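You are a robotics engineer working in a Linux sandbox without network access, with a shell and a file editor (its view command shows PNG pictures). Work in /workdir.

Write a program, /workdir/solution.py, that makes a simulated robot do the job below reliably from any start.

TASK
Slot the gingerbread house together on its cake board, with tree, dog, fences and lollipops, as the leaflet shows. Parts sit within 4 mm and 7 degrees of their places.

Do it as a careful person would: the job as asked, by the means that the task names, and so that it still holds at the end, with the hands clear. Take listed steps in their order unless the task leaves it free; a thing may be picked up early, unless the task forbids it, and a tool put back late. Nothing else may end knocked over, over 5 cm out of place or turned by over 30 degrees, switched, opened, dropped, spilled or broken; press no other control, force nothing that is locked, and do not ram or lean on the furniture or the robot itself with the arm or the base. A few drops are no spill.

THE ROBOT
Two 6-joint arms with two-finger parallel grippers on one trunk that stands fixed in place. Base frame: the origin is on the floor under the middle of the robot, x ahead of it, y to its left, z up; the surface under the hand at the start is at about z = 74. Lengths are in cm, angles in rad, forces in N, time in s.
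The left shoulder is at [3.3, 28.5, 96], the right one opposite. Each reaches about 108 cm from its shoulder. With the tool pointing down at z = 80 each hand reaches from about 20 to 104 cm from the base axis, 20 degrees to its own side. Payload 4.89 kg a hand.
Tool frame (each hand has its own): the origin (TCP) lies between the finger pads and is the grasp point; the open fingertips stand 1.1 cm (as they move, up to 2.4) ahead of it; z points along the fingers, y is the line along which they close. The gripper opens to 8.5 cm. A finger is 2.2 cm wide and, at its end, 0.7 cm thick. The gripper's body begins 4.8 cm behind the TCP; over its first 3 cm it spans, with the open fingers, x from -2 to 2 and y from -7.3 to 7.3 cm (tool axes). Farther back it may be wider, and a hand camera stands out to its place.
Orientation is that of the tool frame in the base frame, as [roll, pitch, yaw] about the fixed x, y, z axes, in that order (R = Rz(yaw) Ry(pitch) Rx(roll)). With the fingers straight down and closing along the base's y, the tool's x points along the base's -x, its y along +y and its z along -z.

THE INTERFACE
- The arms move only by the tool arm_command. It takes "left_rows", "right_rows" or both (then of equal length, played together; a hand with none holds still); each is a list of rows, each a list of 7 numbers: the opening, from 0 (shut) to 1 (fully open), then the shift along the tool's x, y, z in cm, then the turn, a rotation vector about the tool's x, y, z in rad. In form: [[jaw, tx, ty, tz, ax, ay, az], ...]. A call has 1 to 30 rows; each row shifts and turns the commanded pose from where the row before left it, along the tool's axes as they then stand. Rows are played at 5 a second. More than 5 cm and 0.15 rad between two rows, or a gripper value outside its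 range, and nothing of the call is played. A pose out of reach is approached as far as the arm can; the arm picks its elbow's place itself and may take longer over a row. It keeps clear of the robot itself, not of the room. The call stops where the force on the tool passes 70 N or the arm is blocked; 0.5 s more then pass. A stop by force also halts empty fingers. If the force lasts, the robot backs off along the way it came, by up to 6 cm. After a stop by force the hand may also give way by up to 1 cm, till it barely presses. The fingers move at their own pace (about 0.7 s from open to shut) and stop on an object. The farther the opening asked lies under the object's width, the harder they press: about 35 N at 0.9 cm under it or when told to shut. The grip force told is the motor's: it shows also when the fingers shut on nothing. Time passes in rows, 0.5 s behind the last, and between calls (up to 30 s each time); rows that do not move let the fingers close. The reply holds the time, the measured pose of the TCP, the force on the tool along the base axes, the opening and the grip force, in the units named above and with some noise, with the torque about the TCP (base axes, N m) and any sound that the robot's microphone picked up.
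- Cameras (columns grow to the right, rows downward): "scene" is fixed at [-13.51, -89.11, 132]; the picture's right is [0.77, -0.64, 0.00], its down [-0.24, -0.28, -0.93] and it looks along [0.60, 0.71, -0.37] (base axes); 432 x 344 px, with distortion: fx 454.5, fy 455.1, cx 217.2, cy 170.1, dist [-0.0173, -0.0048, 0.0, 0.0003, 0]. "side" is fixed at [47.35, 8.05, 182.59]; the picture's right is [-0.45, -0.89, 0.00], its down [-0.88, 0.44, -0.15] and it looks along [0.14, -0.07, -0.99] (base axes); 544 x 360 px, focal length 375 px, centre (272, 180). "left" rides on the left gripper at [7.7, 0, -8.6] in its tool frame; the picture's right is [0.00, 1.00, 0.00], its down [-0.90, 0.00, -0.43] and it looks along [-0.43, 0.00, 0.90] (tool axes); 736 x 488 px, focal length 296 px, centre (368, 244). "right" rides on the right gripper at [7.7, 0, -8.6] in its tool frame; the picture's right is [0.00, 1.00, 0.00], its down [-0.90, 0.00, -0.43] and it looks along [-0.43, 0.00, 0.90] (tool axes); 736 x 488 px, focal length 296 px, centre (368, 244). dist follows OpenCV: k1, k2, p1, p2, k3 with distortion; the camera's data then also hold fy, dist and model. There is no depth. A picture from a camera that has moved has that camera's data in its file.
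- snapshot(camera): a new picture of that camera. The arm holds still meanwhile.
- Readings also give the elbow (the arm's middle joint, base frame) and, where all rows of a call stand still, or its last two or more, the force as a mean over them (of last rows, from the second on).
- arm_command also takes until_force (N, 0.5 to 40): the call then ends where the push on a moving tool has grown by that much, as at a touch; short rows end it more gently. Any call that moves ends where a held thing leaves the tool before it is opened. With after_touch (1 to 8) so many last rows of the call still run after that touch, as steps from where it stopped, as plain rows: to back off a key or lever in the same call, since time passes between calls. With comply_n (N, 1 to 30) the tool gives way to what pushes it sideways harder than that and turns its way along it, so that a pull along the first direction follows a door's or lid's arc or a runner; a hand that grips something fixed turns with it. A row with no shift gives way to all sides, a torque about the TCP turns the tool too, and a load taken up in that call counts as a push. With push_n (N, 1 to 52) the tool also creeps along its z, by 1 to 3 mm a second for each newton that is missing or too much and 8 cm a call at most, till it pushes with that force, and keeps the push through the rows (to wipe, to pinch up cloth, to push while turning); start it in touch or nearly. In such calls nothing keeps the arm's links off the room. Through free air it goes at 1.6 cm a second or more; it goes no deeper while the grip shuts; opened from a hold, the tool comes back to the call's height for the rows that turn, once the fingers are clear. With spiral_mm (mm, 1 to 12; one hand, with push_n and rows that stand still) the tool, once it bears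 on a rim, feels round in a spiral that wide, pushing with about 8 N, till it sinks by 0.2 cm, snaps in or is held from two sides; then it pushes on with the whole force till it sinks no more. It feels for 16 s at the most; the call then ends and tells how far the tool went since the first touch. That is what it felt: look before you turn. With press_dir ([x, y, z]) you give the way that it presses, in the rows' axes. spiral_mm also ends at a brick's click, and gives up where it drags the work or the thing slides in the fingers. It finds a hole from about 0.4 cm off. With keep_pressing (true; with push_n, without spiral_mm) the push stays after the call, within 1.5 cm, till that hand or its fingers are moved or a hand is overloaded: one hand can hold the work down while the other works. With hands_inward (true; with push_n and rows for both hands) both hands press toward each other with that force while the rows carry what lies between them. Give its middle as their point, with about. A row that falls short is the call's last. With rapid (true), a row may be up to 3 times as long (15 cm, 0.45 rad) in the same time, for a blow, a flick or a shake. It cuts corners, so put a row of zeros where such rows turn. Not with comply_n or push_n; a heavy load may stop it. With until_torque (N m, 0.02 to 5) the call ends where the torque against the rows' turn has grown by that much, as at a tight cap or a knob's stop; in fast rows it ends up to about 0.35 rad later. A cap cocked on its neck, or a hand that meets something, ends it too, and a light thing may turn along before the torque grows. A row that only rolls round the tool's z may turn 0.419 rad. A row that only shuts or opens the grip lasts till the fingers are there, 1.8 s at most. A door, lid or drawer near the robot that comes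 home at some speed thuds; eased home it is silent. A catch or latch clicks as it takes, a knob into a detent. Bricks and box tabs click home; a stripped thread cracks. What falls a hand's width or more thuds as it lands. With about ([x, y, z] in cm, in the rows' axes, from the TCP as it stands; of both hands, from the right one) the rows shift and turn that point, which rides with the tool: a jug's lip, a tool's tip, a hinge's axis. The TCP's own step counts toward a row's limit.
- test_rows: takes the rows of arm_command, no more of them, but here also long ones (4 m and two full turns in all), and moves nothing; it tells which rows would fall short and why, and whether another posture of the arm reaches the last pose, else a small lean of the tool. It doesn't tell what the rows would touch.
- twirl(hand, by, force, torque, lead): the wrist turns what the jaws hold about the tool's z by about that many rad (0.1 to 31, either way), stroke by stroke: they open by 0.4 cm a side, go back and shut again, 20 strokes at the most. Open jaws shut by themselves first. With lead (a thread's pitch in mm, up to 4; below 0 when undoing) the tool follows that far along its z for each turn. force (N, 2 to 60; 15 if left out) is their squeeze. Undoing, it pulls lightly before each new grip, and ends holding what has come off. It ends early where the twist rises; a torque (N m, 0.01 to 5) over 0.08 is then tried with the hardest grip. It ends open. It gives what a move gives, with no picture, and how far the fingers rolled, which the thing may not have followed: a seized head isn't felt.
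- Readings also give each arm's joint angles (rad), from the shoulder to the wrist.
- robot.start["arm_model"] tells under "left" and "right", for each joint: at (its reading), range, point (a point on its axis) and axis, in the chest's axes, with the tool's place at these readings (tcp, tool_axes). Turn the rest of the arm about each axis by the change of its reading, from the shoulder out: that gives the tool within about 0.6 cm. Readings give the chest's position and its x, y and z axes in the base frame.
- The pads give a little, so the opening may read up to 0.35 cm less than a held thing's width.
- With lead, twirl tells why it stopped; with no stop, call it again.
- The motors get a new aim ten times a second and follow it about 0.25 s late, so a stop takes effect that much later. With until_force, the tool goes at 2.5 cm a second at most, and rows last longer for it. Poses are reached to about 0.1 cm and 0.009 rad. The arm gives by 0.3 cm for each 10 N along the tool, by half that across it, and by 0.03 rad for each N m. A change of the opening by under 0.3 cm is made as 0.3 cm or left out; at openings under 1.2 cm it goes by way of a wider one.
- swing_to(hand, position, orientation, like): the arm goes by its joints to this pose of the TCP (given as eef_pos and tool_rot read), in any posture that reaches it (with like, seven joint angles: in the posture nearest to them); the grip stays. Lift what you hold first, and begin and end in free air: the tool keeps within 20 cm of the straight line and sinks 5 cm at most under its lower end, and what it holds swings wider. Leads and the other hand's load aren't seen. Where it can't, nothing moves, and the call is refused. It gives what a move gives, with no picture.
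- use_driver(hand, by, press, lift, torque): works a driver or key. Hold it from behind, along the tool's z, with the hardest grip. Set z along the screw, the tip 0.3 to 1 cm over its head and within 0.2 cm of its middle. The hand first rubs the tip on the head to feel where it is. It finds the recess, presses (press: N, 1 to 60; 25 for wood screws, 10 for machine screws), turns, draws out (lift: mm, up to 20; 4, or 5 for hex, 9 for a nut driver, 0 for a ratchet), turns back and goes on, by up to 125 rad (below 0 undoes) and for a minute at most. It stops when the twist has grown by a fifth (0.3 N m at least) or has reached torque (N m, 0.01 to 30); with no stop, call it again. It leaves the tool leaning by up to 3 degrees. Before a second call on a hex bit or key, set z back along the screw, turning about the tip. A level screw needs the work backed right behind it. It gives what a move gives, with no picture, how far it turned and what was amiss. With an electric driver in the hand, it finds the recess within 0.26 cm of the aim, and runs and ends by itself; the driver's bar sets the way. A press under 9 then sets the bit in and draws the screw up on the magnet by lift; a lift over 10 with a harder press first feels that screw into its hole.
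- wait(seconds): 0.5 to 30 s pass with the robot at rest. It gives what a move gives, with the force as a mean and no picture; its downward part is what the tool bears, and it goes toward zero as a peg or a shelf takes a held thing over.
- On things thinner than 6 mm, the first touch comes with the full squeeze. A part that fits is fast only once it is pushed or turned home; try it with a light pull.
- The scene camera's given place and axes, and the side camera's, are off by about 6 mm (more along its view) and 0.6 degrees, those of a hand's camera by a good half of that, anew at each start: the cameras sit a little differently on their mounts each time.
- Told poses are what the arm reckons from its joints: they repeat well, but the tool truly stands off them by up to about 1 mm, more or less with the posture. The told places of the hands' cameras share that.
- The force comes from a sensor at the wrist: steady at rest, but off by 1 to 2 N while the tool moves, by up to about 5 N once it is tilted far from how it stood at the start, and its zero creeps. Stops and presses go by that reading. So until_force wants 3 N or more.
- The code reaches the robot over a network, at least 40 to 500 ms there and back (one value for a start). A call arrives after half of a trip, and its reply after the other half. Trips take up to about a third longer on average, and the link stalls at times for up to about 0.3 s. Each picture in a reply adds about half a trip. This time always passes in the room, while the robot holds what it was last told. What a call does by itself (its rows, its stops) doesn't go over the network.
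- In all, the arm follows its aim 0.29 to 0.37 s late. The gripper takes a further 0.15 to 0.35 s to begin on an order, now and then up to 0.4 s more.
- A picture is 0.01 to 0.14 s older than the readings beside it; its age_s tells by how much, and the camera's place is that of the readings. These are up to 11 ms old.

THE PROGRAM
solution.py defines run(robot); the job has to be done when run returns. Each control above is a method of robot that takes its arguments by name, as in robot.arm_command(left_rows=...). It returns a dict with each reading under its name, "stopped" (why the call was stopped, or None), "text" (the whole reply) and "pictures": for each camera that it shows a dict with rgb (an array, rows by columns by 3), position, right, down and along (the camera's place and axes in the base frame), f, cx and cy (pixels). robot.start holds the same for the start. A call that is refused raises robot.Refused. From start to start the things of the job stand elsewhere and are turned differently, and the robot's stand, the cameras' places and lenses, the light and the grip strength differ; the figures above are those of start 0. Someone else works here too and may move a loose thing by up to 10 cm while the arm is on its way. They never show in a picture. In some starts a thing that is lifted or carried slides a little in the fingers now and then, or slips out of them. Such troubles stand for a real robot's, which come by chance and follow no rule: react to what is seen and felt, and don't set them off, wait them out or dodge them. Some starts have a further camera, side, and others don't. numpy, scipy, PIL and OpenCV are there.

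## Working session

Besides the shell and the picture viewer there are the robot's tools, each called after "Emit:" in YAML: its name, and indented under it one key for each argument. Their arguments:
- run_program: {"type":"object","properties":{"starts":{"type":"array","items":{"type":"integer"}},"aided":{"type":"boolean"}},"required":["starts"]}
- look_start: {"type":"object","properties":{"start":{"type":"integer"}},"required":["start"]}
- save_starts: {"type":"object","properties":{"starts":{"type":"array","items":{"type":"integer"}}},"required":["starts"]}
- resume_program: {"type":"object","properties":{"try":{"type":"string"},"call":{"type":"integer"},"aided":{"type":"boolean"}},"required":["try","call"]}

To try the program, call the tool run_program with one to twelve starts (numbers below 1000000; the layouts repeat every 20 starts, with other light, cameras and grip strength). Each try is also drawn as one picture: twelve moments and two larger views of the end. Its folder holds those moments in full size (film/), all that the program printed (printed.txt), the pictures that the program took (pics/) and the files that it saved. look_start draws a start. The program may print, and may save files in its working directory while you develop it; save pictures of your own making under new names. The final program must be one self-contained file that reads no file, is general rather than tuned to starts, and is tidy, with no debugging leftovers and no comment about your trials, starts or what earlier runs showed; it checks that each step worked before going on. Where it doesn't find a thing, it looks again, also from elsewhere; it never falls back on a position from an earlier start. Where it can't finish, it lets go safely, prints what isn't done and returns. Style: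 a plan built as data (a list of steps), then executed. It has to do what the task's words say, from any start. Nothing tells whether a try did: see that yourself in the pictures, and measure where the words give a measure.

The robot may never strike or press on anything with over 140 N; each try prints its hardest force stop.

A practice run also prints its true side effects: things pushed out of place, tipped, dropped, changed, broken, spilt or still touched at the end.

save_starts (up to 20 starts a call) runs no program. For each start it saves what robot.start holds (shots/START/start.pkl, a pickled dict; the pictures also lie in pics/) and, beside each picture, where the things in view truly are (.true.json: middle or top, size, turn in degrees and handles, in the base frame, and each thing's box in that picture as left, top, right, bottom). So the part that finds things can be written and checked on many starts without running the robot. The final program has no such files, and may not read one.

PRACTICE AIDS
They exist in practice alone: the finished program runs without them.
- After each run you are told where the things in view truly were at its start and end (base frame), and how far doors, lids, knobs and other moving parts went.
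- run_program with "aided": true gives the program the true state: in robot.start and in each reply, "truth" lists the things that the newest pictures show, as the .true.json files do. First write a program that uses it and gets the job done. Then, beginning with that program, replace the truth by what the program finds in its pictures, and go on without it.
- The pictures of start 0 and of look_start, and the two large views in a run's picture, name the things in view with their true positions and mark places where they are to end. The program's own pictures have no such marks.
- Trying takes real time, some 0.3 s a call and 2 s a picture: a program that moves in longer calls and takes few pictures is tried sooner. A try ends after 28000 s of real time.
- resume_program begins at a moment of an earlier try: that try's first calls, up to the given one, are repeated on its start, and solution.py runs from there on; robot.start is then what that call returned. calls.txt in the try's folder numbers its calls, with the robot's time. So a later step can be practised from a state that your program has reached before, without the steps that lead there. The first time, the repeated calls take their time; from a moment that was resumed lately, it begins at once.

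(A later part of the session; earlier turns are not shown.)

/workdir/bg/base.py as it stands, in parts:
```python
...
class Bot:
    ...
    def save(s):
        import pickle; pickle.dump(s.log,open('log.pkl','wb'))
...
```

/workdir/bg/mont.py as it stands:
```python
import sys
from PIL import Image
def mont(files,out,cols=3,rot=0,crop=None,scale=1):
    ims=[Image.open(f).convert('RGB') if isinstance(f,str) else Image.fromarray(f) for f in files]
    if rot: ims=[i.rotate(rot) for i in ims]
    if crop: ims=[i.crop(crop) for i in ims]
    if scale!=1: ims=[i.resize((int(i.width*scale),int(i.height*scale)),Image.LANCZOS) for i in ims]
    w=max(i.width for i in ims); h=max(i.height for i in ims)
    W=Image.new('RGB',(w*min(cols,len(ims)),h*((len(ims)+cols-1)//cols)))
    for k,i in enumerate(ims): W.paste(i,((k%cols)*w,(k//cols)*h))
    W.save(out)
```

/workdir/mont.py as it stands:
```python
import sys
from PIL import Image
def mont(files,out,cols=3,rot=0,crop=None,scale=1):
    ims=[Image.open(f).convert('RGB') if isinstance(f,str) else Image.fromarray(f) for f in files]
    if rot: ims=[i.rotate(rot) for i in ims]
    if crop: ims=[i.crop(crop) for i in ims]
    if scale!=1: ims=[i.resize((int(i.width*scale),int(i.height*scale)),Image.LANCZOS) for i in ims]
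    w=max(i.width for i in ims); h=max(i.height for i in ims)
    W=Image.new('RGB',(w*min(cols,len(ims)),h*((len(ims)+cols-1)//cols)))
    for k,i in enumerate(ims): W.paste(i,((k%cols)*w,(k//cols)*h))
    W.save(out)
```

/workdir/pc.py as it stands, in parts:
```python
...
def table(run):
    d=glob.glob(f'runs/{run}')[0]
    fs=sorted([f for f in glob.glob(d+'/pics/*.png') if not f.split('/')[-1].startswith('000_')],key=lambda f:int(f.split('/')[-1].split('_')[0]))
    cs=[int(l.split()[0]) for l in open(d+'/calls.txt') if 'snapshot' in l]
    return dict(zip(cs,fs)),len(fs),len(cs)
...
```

Emit:
run_program:
  starts: [102,108]
  aided: true

```text
start 102: the program ran to its end; ended at 1844 s after 597 calls; force stops 0; side effects: none; picture: runs/048_start102/film.png
truly, at the start (base frame, cm): cake board middle [68.8, 13.6, 75.3], turned 177.0 degrees; window gable middle [82.6, 40.6, 81.1], turned -82.0 degrees; door gable middle [77.7, 39.8, 81.1], turned -82.0 degrees; gingerbread wall middle [67.8, 38.4, 78.0], turned -82.0 degrees; gingerbread wall middle [72.7, 39.1, 78.0], turned -82.0 degrees; roof panel middle [53.2, 43.5, 75.3], turned -36.0 degrees; roof panel middle [50.4, -25.4, 75.3], turned 36.0 degrees; peppermint stick middle [69.3, -6.3, 74.7], turned 21.0 degrees; forked tree half middle [74.5, -16.6, 78.7], turned -90.0 degrees; pointed tree half middle [74.5, -24.4, 79.2], turned -90.0 degrees; gingerbread dog middle [70.5, -20.3, 77.8], turned -90.0 degrees; gingerbread fence middle [66.5, -16.6, 76.7], turned -90.0 degrees; gingerbread fence middle [66.5, -24.4, 76.7], turned -90.0 degrees; red lollipop middle [63.4, -37.0, 74.5], turned 28.0 degrees; yellow lollipop middle [79.2, -33.8, 74.5], turned 73.0 degrees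; biscuit rack middle [70.5, -20.5, 75.0], turned -90.0 degrees
truly, at the end (base frame, cm): cake board middle [68.8, 13.6, 75.3], turned 177.0 degrees; window gable middle [82.6, 40.6, 81.1], turned -82.0 degrees; door gable middle [77.7, 39.8, 81.1], turned -82.0 degrees; gingerbread wall middle [67.8, 38.4, 78.0], turned -82.0 degrees; gingerbread wall middle [72.7, 39.1, 78.0], turned -82.0 degrees; roof panel middle [51.8, 41.0, 75.3], turned -36.0 degrees; roof panel middle [50.4, -25.4, 75.3], turned 36.0 degrees; peppermint stick middle [69.3, -6.3, 74.7], turned 21.0 degrees; forked tree half middle [74.5, -16.6, 78.7], turned -90.0 degrees; pointed tree half middle [74.5, -24.4, 79.2], turned -90.0 degrees; gingerbread dog middle [70.5, -20.3, 77.8], turned -90.0 degrees; gingerbread fence middle [66.5, -16.6, 76.7], turned -90.0 degrees; gingerbread fence middle [66.5, -24.4, 76.7], turned -90.0 degrees; red lollipop middle [52.7, -6.3, 74.5], turned 96.0 degrees; yellow lollipop middle [79.2, -33.8, 74.5], turned 73.0 degrees
red lollipop: the red lollipop has missed its hole
red lollipop: the red lollipop has missed its hole
red lollipop: the red lollipop has missed its hole
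red lollipop: the red lollipop has missed its hole
red lollipop: the red lollipop has missed its hole
red lollipop: the red lollipop has missed its hole
red lollipop: the red lollipop has missed its hole
red lollipop: the red lollipop has missed its hole
red lollipop: the red lollipop has missed its hole
red lollipop: the red lollipop has missed its hole
red lollipop: the red lollipop has missed its hole
Not done: door gable, window gable, wall, wall, roof panel, roof panel, peppermint stick, forked tree half, pointed tree half, dog, fence, fence, red lollipop, yellow lollipop

start 108: the program ran to its end; ended at 827 s after 281 calls; force stops 0; side effects: none; picture: runs/048_start108/film.png
truly, at the start (base frame, cm): cake board middle [65.5, 0.8, 75.3], turned 18.0 degrees; window gable middle [74.0, 28.1, 81.1], turned -115.0 degrees; door gable middle [69.4, 30.2, 81.1], turned -115.0 degrees; gingerbread wall middle [60.4, 34.4, 78.0], turned -115.0 degrees; gingerbread wall middle [64.9, 32.3, 78.0], turned -115.0 degrees; roof panel middle [46.8, 30.0, 75.3], turned -14.0 degrees; roof panel middle [43.3, -22.8, 75.3], turned 1.0 degrees; peppermint stick middle [73.5, -34.7, 76.3], turned 90.0 degrees; forked tree half middle [66.1, -29.6, 78.7], turned -89.0 degrees; pointed tree half middle [66.2, -37.4, 79.2], turned -89.0 degrees; gingerbread dog middle [62.2, -33.4, 77.8], turned -89.0 degrees; gingerbread fence middle [58.1, -29.7, 76.7], turned -89.0 degrees; gingerbread fence middle [58.3, -37.5, 76.7], turned -89.0 degrees; red lollipop middle [45.7, -34.3, 74.5], turned -67.0 degrees; yellow lollipop middle [78.0, -23.5, 74.5], turned -33.0 degrees; biscuit rack middle [62.2, -33.6, 75.0], turned -89.0 degrees
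truly, at the end (base frame, cm): cake board middle [65.5, 0.8, 75.3], turned 18.0 degrees; window gable middle [74.0, 28.1, 81.1], turned -115.0 degrees; door gable middle [69.4, 30.2, 81.1], turned -115.0 degrees; gingerbread wall middle [60.4, 34.4, 78.0], turned -115.0 degrees; gingerbread wall middle [64.9, 32.3, 78.0], turned -115.0 degrees; roof panel middle [46.4, 27.3, 75.3], turned -14.0 degrees; roof panel middle [43.3, -22.8, 75.3], turned 1.0 degrees; peppermint stick middle [73.5, -34.6, 76.3], turned 93.0 degrees; forked tree half middle [66.1, -29.6, 78.7], turned -89.0 degrees; pointed tree half middle [66.2, -37.4, 79.2], turned -89.0 degrees; gingerbread dog middle [62.2, -33.4, 77.8], turned -89.0 degrees; gingerbread fence middle [58.1, -29.7, 76.7], turned -89.0 degrees; gingerbread fence middle [58.3, -37.5, 76.7], turned -89.0 degrees; red lollipop middle [69.3, -6.2, 78.9], turned 17.0 degrees; yellow lollipop middle [78.0, -23.5, 74.5], turned -33.0 degrees
Not done: door gable, window gable, wall, wall, roof panel, roof panel, peppermint stick, forked tree half, pointed tree half, dog, fence, fence, yellow lollipop
```

```bash
cd /workdir; grep -v "^\[[0-9]*\] *fit\|has_moved\|-> False" runs/048_start102/trace.txt | cut -c1-260 | sed -n 1,170p
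```

```text
[0] full_grip
[2]  -> 22.9
[2] full_grip
[4]  -> 22.2
[4] survey
[52]  find_holder garden rack
[52]   -> True
[52]  find_holder house rack
[52]   -> True
[52]  find_part door gable
[52]   -> True vs truth [-0.01  0.05 -0.06] tilt 0
[52]  find_part window gable
[52]   -> True vs truth [ 0.05 -0.03 -0.06] tilt 0
[52]  find_part wall
[52]   -> True vs truth [ 0.04  0.01 -0.06] tilt 0
[52]  find_part wall
[52]   -> True vs truth [ 0.    0.03 -0.06] tilt 0
[52]  find_part forked tree half
[52]   -> True vs truth [-0.02  0.01 -0.06] tilt 0
[52]  find_part pointed tree half
[52]   -> True vs truth [ 0.01 -0.01 -0.06] tilt 0
[52]  find_part dog
[52]   -> True vs truth [ 0.   -0.02 -0.01] tilt 0
[52]  find_part fence
[52]   -> True vs truth [ 0.02  0.02 -0.01] tilt 0
[52]  find_part fence
[52]   -> True vs truth [-0.01  0.03 -0.01] tilt 0
[52]  find_part roof panel
[52]   -> True vs truth [ 0.03  0.09 -0.01] tilt 0
[52]  find_part roof panel
[52]   -> True vs truth [ 0.05  0.09 -0.02] tilt 0
[52]  find_part red lollipop
[52]   -> True vs truth [ 0.04 -0.07  0.  ] tilt 90
[52]  find_part yellow lollipop
[52]   -> True vs truth [ 0.13 -0.07 -0.  ] tilt 90
[52]  find_part peppermint stick
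[52]   -> True vs truth [ 0.02 -0.03  0.01] tilt 0
[52]  -> leaflet (array([101.37,  12.91,  87.37]), np.float64(-6.126126390751063)) ['[-0.21 0.08 0.56][ 0.2 0.1 -0. ]', '[-0.07 0.17 -0.05][ 0.1 0.1 -0. ]']
[52] locate roof panel
[56]  -> [ 50.44 -25.35  75.29] vs truth [ 0.04  0.05 -0.01] tilt 0
[56] TEST roof
[56] before [ 50.44 -25.35  75.29]
[56] draw_clear roof panel
[57]    play True {'rest': 4} [ 50.37 -24.57  83.48] lean 0 [-0.4 -0.3 -0.2] []
[58]    play True {'rest': 4, 'until_force': 4} [ 50.4  -24.57  79.22] lean 0 [-0.1 -0.5  0.2] []
[59]    play True {'rest': 6, 'push_n': 4, 'press_dir': [-0.0, -0.0, 1.0]} [ 50.36 -24.57  78.85] lean 0 [-0.9 -0.1  3.8] []
[60]  SHORT right [-0.01 0.01 1.44][ 0. -0. -0.] [ 0.2 -0.7  0.1] 12 () {'push_n': 4, 'press_dir': [-0.0, -0.0, 1.0]} 2, 3.14] right_contact_force: [0.2, -0.7, 0.1] right_wrist_torque: [0.13, 0.03, -0.02] right_grip_width: 0.0 right_grasp_force: 23.1 right_joi
[60]    play False {'push_n': 4, 'press_dir': [-0.0, -0.0, 1.0]} [ 48.87 -21.96  77.41] lean 0 [ 0.2 -0.7  0.1] []
[61]    play True {} [ 48.75 -21.99  81.94] lean 0 [ 0.1  0.  -0.6] []
[61] expected [ 48.94 -22.75  75.29]
[61] locate roof panel
[65]  hunt roof panel
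[75]   find_part roof panel
[75]    -> True vs truth [-0.01  0.02 -0.01] tilt 0
[79]  -> [ 50.44 -25.37  75.29] vs truth [ 0.04  0.03 -0.01] tilt 0
[79] locate roof panel
[84]  -> [53.33 43.57 75.28] vs truth [ 0.13  0.07 -0.02] tilt 0
[84] TEST roof
[84] before [53.33 43.57 75.28]
[84] draw_clear roof panel
[85]    play True {'rest': 4} [52.59 43.26 83.52] lean 0 [ 0.1  1.4 -0.8] []
[86]    play True {'rest': 4, 'until_force': 4} [52.62 43.24 79.31] lean 0 [-0.3  1.1 -0.6] []
[87]    play True {'rest': 6, 'push_n': 4, 'press_dir': [-0.0, -0.0, 1.0]} [52.55 43.25 78.83] lean 0 [-1.5  1.3  4.9] []
[88]    play True {'push_n': 4, 'press_dir': [-0.0, -0.0, 1.0]} [51.25 40.72 78.81] lean 0 [1.1 4.3 4. ] []
[89]    play True {} [51.11 40.62 83.11] lean 0 [-0.2  1.  -1.3] []
[89] expected [51.83 40.97 75.28]
[89] locate roof panel
[93]  -> [52.02 41.02 75.28] vs truth [ 0.22  0.02 -0.02] tilt 0
[93] locate red lollipop
[97]  -> [ 63.49 -37.04  74.54] vs truth [ 0.09 -0.04  0.04] tilt 90
[97] TEST lean 55
[97] before [ 63.49 -37.04  74.54]
[97] draw_clear red lollipop
[98]    play True {'rest': 4} [ 40.03 -58.05 105.92] lean 0 [ 0.  -0.4 -0.4] []
[100]    play True {'rest': 4} [ 58.69 -36.99  79.59] lean 55 [ 2.5 -2.3 -0.5] []
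[101]    play True {'rest': 4, 'until_force': 4} [ 61.85 -38.32  76.91] lean 55 [ 3.2 -3.  -1.2] []
[102]    play True {'rest': 6, 'push_n': 4, 'press_dir': [0.5265407845183631, 0.6275068715971331, 0.573576436351046]} [ 61.8  -38.32  76.77] lean 55 [ 1.  -3.4  4. ] []
[103]  SHORT left [0.24 0.39 0.48][ 0. -0.2 -0.1] [ 5.5 -2.9  3. ] 12 () {'push_n': 4, 'press_dir': [0.5265407845183631, 0.6275068715971331, 0.573576436351046]} .14] right_contact_force: [0.2, -0.2, -0.4] right_wrist_torque: [0.05, 0.02, 0.0] right_grip_width:
[103]    play False {'push_n': 4, 'press_dir': [0.5265407845183631, 0.6275068715971331, 0.573576436351046]} [ 59.13 -37.28  76.12] lean 55 [ 5.5 -2.9  3. ] []
[104]    play True {} [ 55.57 -35.98  78.37] lean 55 [ 2.7 -2.  -1.7] []
[104] expected [ 60.67 -36.02  74.54]
[104] locate red lollipop
[109]  hunt red lollipop
[111]   SHORT left [-0.52 -0.14 -0.54][-0.3 0.5 0.1] [ 0.6  0.9 -1.3] 42 (None,) {'rest': 4}  1.2] right_mean force: [-0.01, -2.1, 1.19] right_wrist_torque: [0.2, -0.01, -0.03] right_grip_width: 8.53 right_grasp_force: 0.0 right_joint angles: [-0.468, 0.545, 0
[121]   find_part red lollipop
[121]    -> True vs truth [-0.01  0.02  0.  ] tilt 90
[125]  -> [ 63.53 -37.06  74.43] vs truth [ 0.03 -0.06 -0.07] tilt 90
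[125] TEST stopover
[125] carry_out red lollipop t=441 cpu=69
[125]  locate red lollipop
[129]   -> [ 63.51 -37.04  74.43] vs truth [ 0.01 -0.04 -0.07] tilt 90
[129]  forced r/18:w3.0:1.3+2.1 r/25:w3.0:1.5+1.9 r/54:w3.0:2.1+1.9 r/35:w3.0:1.4+2.0
[133]  sighted
[133]   -> [0.01 0.  0.07][-0.1 0.4 -0. ]
[133]  grasp red lollipop right
[137]   seq 2.89>2.96/1.8
[137]   pinch True tries 1 err before [0.03 0.01 0.05][0.1 0.1 0. ] moved [ 0. -0. 0.][0. 0. 0.] dF [ 0.1 -0.2 -0.2]
[137]   approach [-0.06 0.1  0.32]F[-0.1 0.4 -0.7] [-0.01 -0.  0.17]F[-0.8 0.1 3.9] [-0.01 0.01 0.26]F[ 0.  0.5 -0.1]
[137]   -> width 2.96 grip 1.8 [ 0.1  0.3 -0.3]
[138]  forced r:w3.0:0.0+0.0 r/25:w3.0:1.5+1.9 r/54:w3.0:2.1+1.9 r/35:w3.0:1.4+2.0
[138]  lay_down red lollipop
[145]   gauge red lollipop
[145]    -> vs truth [-0.   -0.06  0.02] tilt 88 bite 0.37
[148]   -> True
[148]  locate red lollipop
[153]   -> [ 60.18 -41.91  74.41] vs truth [ 0.08 -0.01 -0.09] tilt 90
[153]  forced r/28:w3.0:1.7+2.2 r/36:w3.0:2.1+1.9 r/54:w3.0:2.1+1.9 r/35:w3.0:1.4+2.0
[157]  sighted
[157]   -> [-0.01 -0.  0.11][-0.2 0.7 -0. ]
[157]  grasp red lollipop right
[161]   seq 2.89>2.96/1.9
[161]   pinch True tries 1 err before [ 0.04 -0.03 -0.01][-0.1 0. -0.1] moved [ 0. -0. 0.][ 0. -0. -0.] dF [ 0.  -0.2  0.2]
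[161]   approach [-0.19 0.11 0.39]F[ 0.2 0.2 -1.3] [-0.05 0.02 0.21]F[-1.9 0.7 3.4] [-0.05 -0.02 0.31]F[ 0.  0.1 -1.5]
[161]   -> width 2.96 grip 1.9 [ 0.  -0.1 -1.3]
[163]  forced r:w3.0:0.0+0.0 r/36:w3.0:2.1+1.9 r/54:w3.0:2.1+1.9 r/35:w3.0:1.4+2.0
[163]  lay_down red lollipop
[171]   gauge red lollipop
[171]    -> vs truth [-0.03 -0.   -0.08] tilt 89 bite 0.25
[174]   -> True
[174]  locate red lollipop
[178]   -> [ 60.03 -41.8   74.5 ] vs truth [ 0.03  0.   -0.  ] tilt 90
[178]  forced r/54:w3.0:2.1+1.9 r/35:w3.0:1.4+2.0
[180]  sighted
[180]   -> [-0.01 -0.  -0.02][-0. 0. 0.]
[180]  grasp red lollipop right
[187]   seq 2.89>2.96/1.4 2.89>2.96/0.4 2.88>2.96/2.0
[187]   pinch True tries 3 err before [-0.03 0.  -0.01][ 0.1 0. -0.1] moved [-0. -0. 0.][-0. -0. -0.] dF [0.2 0.  0.5]
[187]   approach [0.37 0.01 0.26]F[1.8 0.6 0.2] [ 0.03 0.  -0.02]F[ 1.6 0.2 -0.1]
[187]   -> width 2.96 grip 2.0 [1.8 0.2 0.4]
[188]  forced r:w3.0:0.0+0.0 r/35:w3.0:1.4+2.0
[188]  set_in red lollipop
[201]   gauge red lollipop
[201]    -> vs truth [-0.03 -0.   -0.02] tilt 1 bite 0.40
[209]   line_up
[209]    -> vs truth [ 0.04 -0.04 -0.  ] tilt 1
[209]   lower red lollipop
[220]   creep 0.09
[222]   creep 0.30
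[224]   creep 6.00
     0.03  0.03  1.70 rot [-0.05 -0.05  0.12] F [0.3 0.1 0.6] g 2.2
    -0.05 -0.02  1.65 rot [-0.05 -0.05  0.12] F [ 0.4 -0.1  0.4] g 1.7
     0.06  0.03  1.65 rot [-0.05 -0.05  0.07] F [ 0.4 -0.1  0.7] g 2.4
    -0.06 -0.02  1.64 rot [-0.05 -0.05  0.07] F [0.2 0.1 0.3] g 1.5
    -0.05 -0.02  1.25 rot [-0.05 -0.05  0.07] F [0.1 0.1 0.4] g 2.3
    -0.04 -0.01  0.93 rot [-0.05 -0.05  0.07] F [0.2 0.  0.8] g 2.8
    -0.05  0.00  0.34 rot [-0.05 -0.05  0.07] F [0.5 0.2 0.3] g 2.2
[225]   TROUBLE the red lollipop has missed its hole
[225]  recover
[226]  forced r:w3.0:0.0+0.0 r/35:w3.0:2.9+1.8
[226]  set_in red lollipop
[236]   gauge red lollipop
[236]    -> vs truth [-0.02  0.02 -0.04] tilt 0 bite 0.37
[247]   line_up
[247]    -> vs truth [ 0.06  0.01 -0.02] tilt 2
[247]   lower red lollipop
[254]   creep 0.05
[256]   creep 0.34
[258]   creep 6.00
     0.01 -0.02  1.61 rot [-0.13 -0.15 -0.02] F [ 0.4  0.2 -0.3] g 2.1
    -0.02  0.04  1.66 rot [-0.13 -0.15 -0.02] F [0.2 0.4 0.1] g 1.8
    -0.03  0.02  1.22 rot [-0.13 -0.15 -0.02] F [ 0.2 -0.1 -0.2] g 1.9
    -0.02  0.05  0.95 rot [-0.13 -0.15 -0.02] F [-0.   0.4 -0.4] g 2.3
    -0.04  0.04  0.36 rot [-0.13 -0.15 -0.02] F [ 0.5  0.  -0. ] g 1.7
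[259]   TROUBLE the red lollipop has missed its hole
[259]  recover
[260]  forced r:w3.0:0.0+0.0 r/36:w3.0:4.4+1.9
[260]  set_in red lollipop
[270]   gauge red lollipop
[270]    -> vs truth [-0.02 -0.05 -0.02] tilt 0 bite 0.35
[278]   line_up
```

```bash
cd /workdir; grep -n -A28 "^def creep" src/*.py | cut -c1-170; cat pc.py; ls runs/048_start102/pics | sed -n 1,400p | tr '\n' ' ' | cut -c1-1500; grep -n "creep\|gauge\|bite\|TROUBLE" runs/048_start102/trace.txt | cut -c1-140 | sed -n 1,120p
```

```text
src/c_vision.py:198:def creep(first, second, body):
src/c_vision.py-199-    """By how many pixels the outline of a held body has moved between two views of its own hand."""
src/c_vision.py-200-    index = visible_edges(first, body, [])
src/c_vision.py-201-    index = index[body.solid.tones[index] == body.solid.shown[0].tone]
src/c_vision.py-202-    if len(index) < 10:
src/c_vision.py-203-        return 0.0
src/c_vision.py-204-    pixels, normals, _ = edge_pixels(first, body, index)
src/c_vision.py-205-    (before, clear), (after, still) = (find_edges(view, pixels, normals, body.solid.tones[index],
src/c_vision.py-206-                                                  np.zeros(len(index), bool), 6) for view in (first, second))
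src/c_vision.py-207-    return np.percentile(np.where(still > 0.2, np.abs(after - before), 6)[clear >= np.median(clear)], 60)
src/c_vision.py-208-
src/c_vision.py-209-
src/c_vision.py-210-@dataclass
src/c_vision.py-211-class Match:
src/c_vision.py-212-    """How many of a body's edge points should show, and how many of them were found in place."""
src/c_vision.py-213-    expected: int = 0
src/c_vision.py-214-    found: int = 0
src/c_vision.py-215-
src/c_vision.py-216-    @property
src/c_vision.py-217-    def share(self):
src/c_vision.py-218-        return self.found / max(self.expected, 1)
src/c_vision.py-219-
src/c_vision.py-220-
src/c_vision.py-221-def fit(views, free, others=(), reaches=(8, 4, 2), loose_views=None, mounts=None):
src/c_vision.py-222-    """Moves bodies until their edges lie on those in the pictures.
src/c_vision.py-223-
src/c_vision.py-224-    `free` maps each body to the doubt of its pose, `loose_views` does so for the
src/c_vision.py-225-    hands' poses in the views and `mounts` for the cameras in the hands.  Returns
src/c_vision.py-226-    a Match for each body.
import glob,json,sys
from mont import mont
from PIL import Image, ImageDraw
def table(run):
    d=glob.glob(f'runs/{run}')[0]
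    fs=sorted([f for f in glob.glob(d+'/pics/*.png') if not f.split('/')[-1].startswith('000_')],key=lambda f:int(f.split('/')[-1].split('_')[0]))
    cs=[int(l.split()[0]) for l in open(d+'/calls.txt') if 'snapshot' in l]
    return dict(zip(cs,fs)),len(fs),len(cs)
if __name__=='__main__':
    T,a,b=table(sys.argv[1]); print(a,b); ims=[]
    import numpy as np
    for c in map(int,sys.argv[2:]):
        im=Image.open(T[c]).convert('RGB'); ImageDraw.Draw(im).text((5,5),f"{c} {T[c].split('/')[-1]}",fill=(255,255,0),font_size=26); ims.append(np.array(im)); print(c,T[c],json.load(open(T[c][:-3]+'json'))['position'])
    mont(ims,'pics/a.png',3,scale=0.65)
000_left.json 000_left.png 000_right.json 000_right.png 000_scene.json 000_scene.png 000_side.json 000_side.png 011_left.json 011_left.png 013_right.json 013_right.png 016_left.json 016_left.png 018_right.json 018_right.png 021_left.json 021_left.png 023_right.json 023_right.png 026_left.json 026_left.png 028_right.json 028_right.png 032_left.json 032_left.png 036_left.json 036_left.png 042_left.json 042_left.png 047_left.json 047_left.png 051_left.json 051_left.png 057_right.json 057_right.png 060_right.json 060_right.png 064_right.json 064_right.png 068_right.json 068_right.png 071_right.json 071_right.png 074_right.json 074_right.png 076_right.json 076_right.png 085_right.json 085_right.png 087_right.json 087_right.png 091_right.json 091_right.png 095_left.json 095_left.png 097_right.json 097_right.png 100_left.json 100_left.png 102_right.json 102_right.png 104_right.json 104_right.png 108_left.json 108_left.png 110_left.json 110_left.png 118_left.json 118_left.png 121_left.json 121_left.png 123_right.json 123_right.png 125_right.json 125_right.png 136_right.json 136_right.png 139_right.json 139_right.png 146_right.json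 146_right.png 148_right.json 148_right.png 151_left.json 151_left.png 154_right.json 154_right.png 156_right.json 156_right.png 158_right.json 158_right.png 160_right.json 160_right.png 163_right.json 163_right.png 167_right.json 167_right.png 178_left.json 178_left.png 180_left.json 180_left.png 181_right.json 181_right.png 187_right.json 187_right.png 190
290:[145]   gauge red lollipop
292:[145]    -> vs truth [-0.   -0.06  0.02] tilt 88 bite 0.37
318:[171]   gauge red lollipop
347:[171]    -> vs truth [-0.03 -0.   -0.08] tilt 89 bite 0.25
372:[201]   gauge red lollipop
374:[201]    -> vs truth [-0.03 -0.   -0.02] tilt 1 bite 0.40
382:[220]   creep 0.09
383:[222]   creep 0.30
384:[224]   creep 6.00
392:[225]   TROUBLE the red lollipop has missed its hole
396:[236]   gauge red lollipop
398:[236]    -> vs truth [-0.02  0.02 -0.04] tilt 0 bite 0.37
406:[254]   creep 0.05
407:[256]   creep 0.34
408:[258]   creep 6.00
414:[259]   TROUBLE the red lollipop has missed its hole
418:[270]   gauge red lollipop
420:[270]    -> vs truth [-0.02 -0.05 -0.02] tilt 0 bite 0.35
428:[283]   creep 0.15
429:[285]   creep 0.55
430:[287]   creep 6.00
435:[288]   TROUBLE the red lollipop has missed its hole
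440:[300]   gauge red lollipop
442:[300]    -> vs truth [ 0.05 -0.    0.04] tilt 0 bite 0.37
450:[322]   creep 0.28
451:[324]   creep 0.29
452:[326]   creep 6.00
460:[327]   TROUBLE the red lollipop has missed its hole
464:[338]   gauge red lollipop
466:[338]    -> vs truth [ 0.03  0.02 -0.  ] tilt 1 bite 0.34
474:[356]   creep 0.07
475:[358]   creep 0.47
476:[360]   creep 6.00
482:[361]   TROUBLE the red lollipop has missed its hole
486:[372]   gauge red lollipop
488:[372]    -> vs truth [ 0.    0.01 -0.06] tilt 1 bite 0.37
496:[392]   creep 0.31
497:[394]   creep 0.28
498:[396]   creep 6.00
505:[397]   TROUBLE the red lollipop has missed its hole
509:[408]   gauge red lollipop
511:[408]    -> vs truth [-0.03  0.04  0.01] tilt 0 bite 0.37
519:[424]   creep 0.06
520:[426]   creep 0.58
521:[428]   creep 6.00
526:[429]   TROUBLE the red lollipop has missed its hole
530:[440]   gauge red lollipop
532:[440]    -> vs truth [0.05 0.05 0.02] tilt 0 bite 0.37
540:[458]   creep 0.09
541:[460]   creep 0.80
546:[461]   TROUBLE the red lollipop has missed its hole
550:[466]   gauge red lollipop
552:[466]    -> vs truth [-0.02 -0.09 -0.16] tilt 90 bite 0.29
577:[491]   gauge red lollipop
579:[491]    -> vs truth [ 0.06  0.02 -0.04] tilt 0 bite 0.25
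587:[513]   creep 0.06
588:[515]   creep 0.27
589:[517]   creep 6.00
597:[518]   TROUBLE the red lollipop has missed its hole
602:[532]   gauge red lollipop
604:[532]    -> vs truth [ 0.04 -0.    0.  ] tilt 0 bite 0.25
612:[547]   creep 0.08
613:[549]   creep 0.16
614:[551]   creep 6.00
619:[552]   TROUBLE the red lollipop has missed its hole
624:[566]   gauge red lollipop
626:[566]    -> vs truth [-0.01  0.09 -0.03] tilt 1 bite 0.24
634:[582]   creep 0.02
635:[584]   creep 0.31
636:[586]   creep 6.00
642:[587]   TROUBLE the red lollipop has missed its hole
```

```bash
cd /workdir; grep -v "^\[[0-9]*\] *fit\|has_moved\|-> False" runs/048_start108/trace.txt | cut -c1-230 | sed -n 38,190p
```

```text
[53]  -> leaflet (array([96.46, -6.61, 87.43]), np.float64(0.23050516816101682)) ['[ 0.16 0.32 -0.08][ 0.1 0.1 -0. ]', '[ 0.11 -0.03 -1.14][0.6 0.3 0. ]']
[53] locate roof panel
[58]  -> [ 43.28 -22.84  75.29] vs truth [-0.02 -0.04 -0.01] tilt 0
[58] TEST roof
[58] before [ 43.28 -22.84  75.29]
[58] draw_clear roof panel
[60]    play True {'rest': 4} [ 40.09  57.96 106.02] lean 0 [ 0.1 -0.5  0.1] []
[61]    play True {'rest': 4} [ 43.58 -22.18  83.48] lean 0 [ 0.3 -0.2 -0.4] []
[62]    play True {'rest': 4, 'until_force': 4} [ 43.69 -22.13  79.25] lean 0 [ 0.1 -0.4  0.1] []
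[63]    play True {'rest': 6, 'push_n': 4, 'press_dir': [-0.0, -0.0, 1.0]} [ 43.72 -22.11  78.94] lean 0 [-3.5 -1.1  9.9] []
[64]  SHORT right [0.06 0.04 1.42][-0. -0. -0.] [ 0.6 -0.8  0. ] 12 () {'push_n': 4, 'press_dir': [-0.0, -0.0, 1.0]} .0, -3.14] right_contact_force: [0.6, -0.8, 0.0] right_wrist_torque: [0.12, 0.09, 0.01] right_grip_width: 0.0 rig
[64]    play False {'push_n': 4, 'press_dir': [-0.0, -0.0, 1.0]} [ 44.18 -19.12  77.52] lean 0 [ 0.6 -0.8  0. ] []
[65]    play True {} [ 44.19 -19.13  82.03] lean 0 [ 0.2 -0.5 -0.5] []
[65] expected [ 43.8  -19.89  75.29]
[65] locate roof panel
[69]  hunt roof panel
[80]   find_part roof panel
[80]    -> True vs truth [ 0.   -0.06 -0.  ] tilt 0
[85]  -> [ 43.28 -22.83  75.29] vs truth [-0.02 -0.03 -0.01] tilt 0
[85] locate roof panel
[90]  -> [46.89 30.03 75.29] vs truth [ 0.09  0.03 -0.01] tilt 0
[90] TEST roof
[90] before [46.89 30.03 75.29]
[90] draw_clear roof panel
[92]    play True {'rest': 4} [ 39.98 -58.   105.91] lean 0 [ 0.3 -0.4  0. ] []
[93]    play True {'rest': 4} [47.42 30.53 83.44] lean 0 [ 0.2 -0.3  0.6] []
[94]    play True {'rest': 4, 'until_force': 4} [47.42 30.64 79.27] lean 0 [ 0.2 -0.5  0.7] []
[95]    play True {'rest': 6, 'push_n': 4, 'press_dir': [-0.0, -0.0, 1.0]} [47.38 30.63 78.9 ] lean 0 [-0.2  0.   3.8] []
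[96]    play True {'push_n': 4, 'press_dir': [-0.0, -0.0, 1.0]} [46.99 27.76 78.87] lean 0 [-0.1  2.8  5.4] []
[97]    play True {} [46.89 27.69 83.27] lean 0 [0.  0.2 0. ] []
[97] expected [46.37 27.07 75.29]
[97] locate roof panel
[102]  -> [46.59 27.36 75.28] vs truth [ 0.19  0.06 -0.02] tilt 0
[102] locate red lollipop
[108]  -> [ 45.68 -34.32  74.63] vs truth [-0.02 -0.02  0.13] tilt 90
[108] TEST lean 55
[108] before [ 45.68 -34.32  74.63]
[108] draw_clear red lollipop
[110]    play True {'rest': 4} [ 42.48 -41.5   80.24] lean 55 [-2.8 -3.1  1.4] []
[111]    play True {'rest': 4, 'until_force': 4} [ 43.11 -38.04  77.86] lean 55 [-2.9 -2.9  1.5] []
[112]    play True {'rest': 6, 'push_n': 4, 'press_dir': [0.14224425972292407, -0.8067072841115989, 0.5735764363510462]} [ 43.1  -38.04  77.64] lean 55 [-3.  -3.   1.5] []
[113]    play True {'push_n': 4, 'press_dir': [0.14224425972292407, -0.8067072841115989, 0.5735764363510462]} [ 42.63 -41.08  77.37] lean 55 [-2.7 -2.7  1. ] []
[114]    play True {} [ 42.   -44.72  79.93] lean 55 [-3.  -2.6  1.3] []
[114] expected [ 45.16 -37.28  74.63]
[114] locate red lollipop
[120]  hunt red lollipop
[133]   find_part red lollipop
[133]    -> True vs truth [-0.03 -0.05  0.  ] tilt 90
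[138]  -> [ 45.73 -34.29  74.5 ] vs truth [ 0.03  0.01 -0.  ] tilt 90
[138] TEST stopover
[138] carry_out red lollipop t=447 cpu=70
[138]  locate red lollipop
[144]   -> [ 45.71 -34.29  74.5 ] vs truth [ 0.01  0.01 -0.  ] tilt 90
[144]  forced r/0:w3.0:0.1+1.9 r/0:w3.0:0.1+1.9 r/44:w3.0:1.5+1.9 r/45:w3.0:2.2+0.0
[146]  sighted
[146]   -> [ 0.02 -0.  0. ][-0.  0.1 0. ]
[146]  grasp red lollipop right
[149]   seq 2.89>2.97/2.3
[149]   pinch True tries 1 err before [ 0.01 0.02 -0.01][-0.2 -0.  0.2] moved [ 0. -0. 0.][ 0. -0. 0.] dF [ 0.1  0.  -0.1]
[149]   approach [-0.05 0.02 0.36]F[ 0. -1.1 0.3] [-0.02 0.01 0.01]F[-0.4 -0.8 0.3]
[149]   -> width 2.97 grip 2.3 [-0.3 -0.8  0.2]
[150]  forced r:w3.0:0.0+0.0 r/0:w3.0:0.1+1.9 r/44:w3.0:1.5+1.9 r/45:w3.0:2.2+0.0
[150]  lay_down red lollipop
[161]   gauge red lollipop
[161]    -> vs truth [-0.05 -0.02  0.  ] tilt 90 bite 0.72
[164]   -> True
[164]  locate red lollipop
[168]   -> [ 90.04 -41.92  74.5 ] vs truth [-0.06 -0.02 -0.  ] tilt 90
[168]  forced r/44:w3.0:1.5+1.9 r/45:w3.0:2.2+0.0
[170]  sighted
[170]   -> [ 0.05 0.  -0.05][-0.  0.1 -0. ]
[170]  grasp red lollipop right
[177]   seq 2.89>2.97/2.0 2.89>2.97/1.8 2.89>2.93/2.6
[177]   pinch True tries 3 err before [0.05 0.02 0. ][ 0.2 -0.1 0. ] moved [-0.  -0.01 -0.01][-0.4 -0.  0.3] dF [0.  0.1 0.3]
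[177]   approach [-0.26 -0.17 0.21]F[-2. -4.3 0.8] [-0.04 0.01 -0.04]F[-1.9 -4.7 0.7]
[177]   -> width 2.93 grip 2.6 [-1.9 -4.6  1. ]
[178]  forced r:w3.0:0.0+0.0 r/45:w3.0:2.2+0.0
[178]  set_in red lollipop
[190]   gauge red lollipop
[190]    -> vs truth [ 0.05 -0.06  0.02] tilt 0 bite 0.48
[197]   line_up
[197]    -> vs truth [ 0.06 -0.02  0.06] tilt 0
[199]   lower red lollipop
[210]   creep 0.16
[212]   creep 0.15
[214]   creep 0.14
     0.03 -0.02  1.64 rot [0.09 0.29 0.  ] F [-0.3  0.3 -0.3] g 2.5
    -0.05  0.04  1.63 rot [0.09 0.25 0.04] F [-0.1  0.1 -0.4] g 2.1
    -0.04  0.01  1.60 rot [0.09 0.29 0.  ] F [-0.  -0.3 -0.2] g 2.8
     0.04 -0.07  1.70 rot [0.09 0.29 0.  ] F [-0.1  0.2 -0.3] g 2.9
     0.04 -0.05  1.32 rot [0.09 0.29 0.  ] F [-0.1  0.1 -0.3] g 2.6
     0.02 -0.06  0.93 rot [0.09 0.29 0.  ] F [ 0.2 -0.  -0.3] g 3.2
     0.04 -0.04  0.38 rot [0.09 0.29 0.  ] F [-0.3  0.  -0.4] g 2.9
     0.02 -0.06  0.01 rot [0.09 0.29 0.  ] F [ 0.2 -0.2  0.7] g 2.6
[217]   -> True
[217]  locate red lollipop
[222]   -> [ 70.32 -29.45  78.19] vs truth [ 0.12 -0.05 -0.01] tilt 1
[227]  sighted
[227]   -> [-0.01 -0.04 0. ][-0. 0. -0.]
[227]  grasp red lollipop right
[236]   seq 2.89>2.97/1.6 2.89>2.97/0.5 2.89>2.97/1.1 2.89>2.93/1.7
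[236]   pinch True tries 4 err before [-0.02 -0.01 0.07][-0.3 -0.1 -0.1] moved [-0.  0.01 -0.02][ 0.4 -0.3 0. ] dF [0.  0.1 0.1]
[236]   approach [0.01 0.01 0.35]F[ 0.1 -1.3 0.2] [ 0.02 -0.01 -0.07]F[-0.1 -1.3 0.2]
[236]   -> width 2.93 grip 1.7 [-0.1 -1.2  0.3]
[237]  set_in red lollipop
[247]   gauge red lollipop
[247]    -> vs truth [ 0.04 -0.09  0.09] tilt 6 bite 0.94
[256]   line_up
[256]    -> vs truth [-0.03  0.02 -0.04] tilt 0
[256]   lower red lollipop
[263]   creep 0.01
[265]   creep 0.02
[267]   creep 0.03
    -0.01 -0.03  1.53 rot [0.   0.28 0.22] F [-0.1 -0.2 -0.2] g 2.1
    -0.02 -0.02  1.54 rot [0.06 0.28 0.23] F [-0.4  0.1 -0.2] g 2.3
     0.00 -0.02  1.14 rot [0.06 0.17 0.21] F [-0.1  0.4  0.1] g 1.8
    -0.00 -0.00  0.81 rot [0.06 0.17 0.21] F [-0.  -0.1 -0. ] g 2.5
    -0.00 -0.00  0.31 rot [0.06 0.17 0.21] F [ 0.  -0.   0.1] g 2.0
     0.02 -0.02  0.02 rot [0.06 0.17 0.21] F [-0.3 -0.1  0.2] g 2.1
[270]   -> True
[277]  is_seated red lollipop
[277]   -> True vs truth [0.11 0.13 0.02] tilt 2
[281] end cpu 104.232396621
```

```bash
cd /workdir; rm -f pics/a.png; sed -n 200,232p runs/048_start102/calls.txt | cut -c1-110; python3 - <<'EOF'
from pc import table
from PIL import Image
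import numpy as np
T,a,b=table('048_start102'); print(a,b,[c for c in T if 195<c<230])
cs=[c for c in T if 216<=c<=225]
ims=[np.array(Image.open(T[c]).convert('RGB').crop((218,200,518,488)).resize((480,460))) for c in cs]
Image.fromarray(np.hstack(ims)).save('pics/a.png')
EOF
```

```text
200 700.4 s snapshot
201 701.1 s snapshot
202 707.1 s arm_command
203 709.4 s arm_command
204 714.0 s arm_command
205 714.4 s snapshot
206 722.4 s arm_command
207 725.2 s arm_command
208 725.7 s snapshot
209 726.2 s snapshot
210 727.9 s arm_command
211 730.1 s arm_command
212 731.4 s arm_command
213 733.7 s arm_command
214 735.0 s arm_command
215 737.4 s arm_command
216 738.7 s arm_command
217 741.2 s arm_command
218 741.6 s snapshot
219 744.0 s arm_command
220 744.4 s snapshot
221 746.9 s arm_command
222 747.3 s snapshot
223 750.1 s arm_command
224 750.5 s snapshot
225 753.2 s arm_command
226 755.2 s arm_command
227 757.3 s arm_command
228 763.4 s arm_command
229 768.3 s arm_command
230 768.7 s snapshot
231 772.7 s arm_command
232 773.1 s snapshot
185 185 [198, 200, 201, 205, 208, 209, 218, 220, 222, 224]
```

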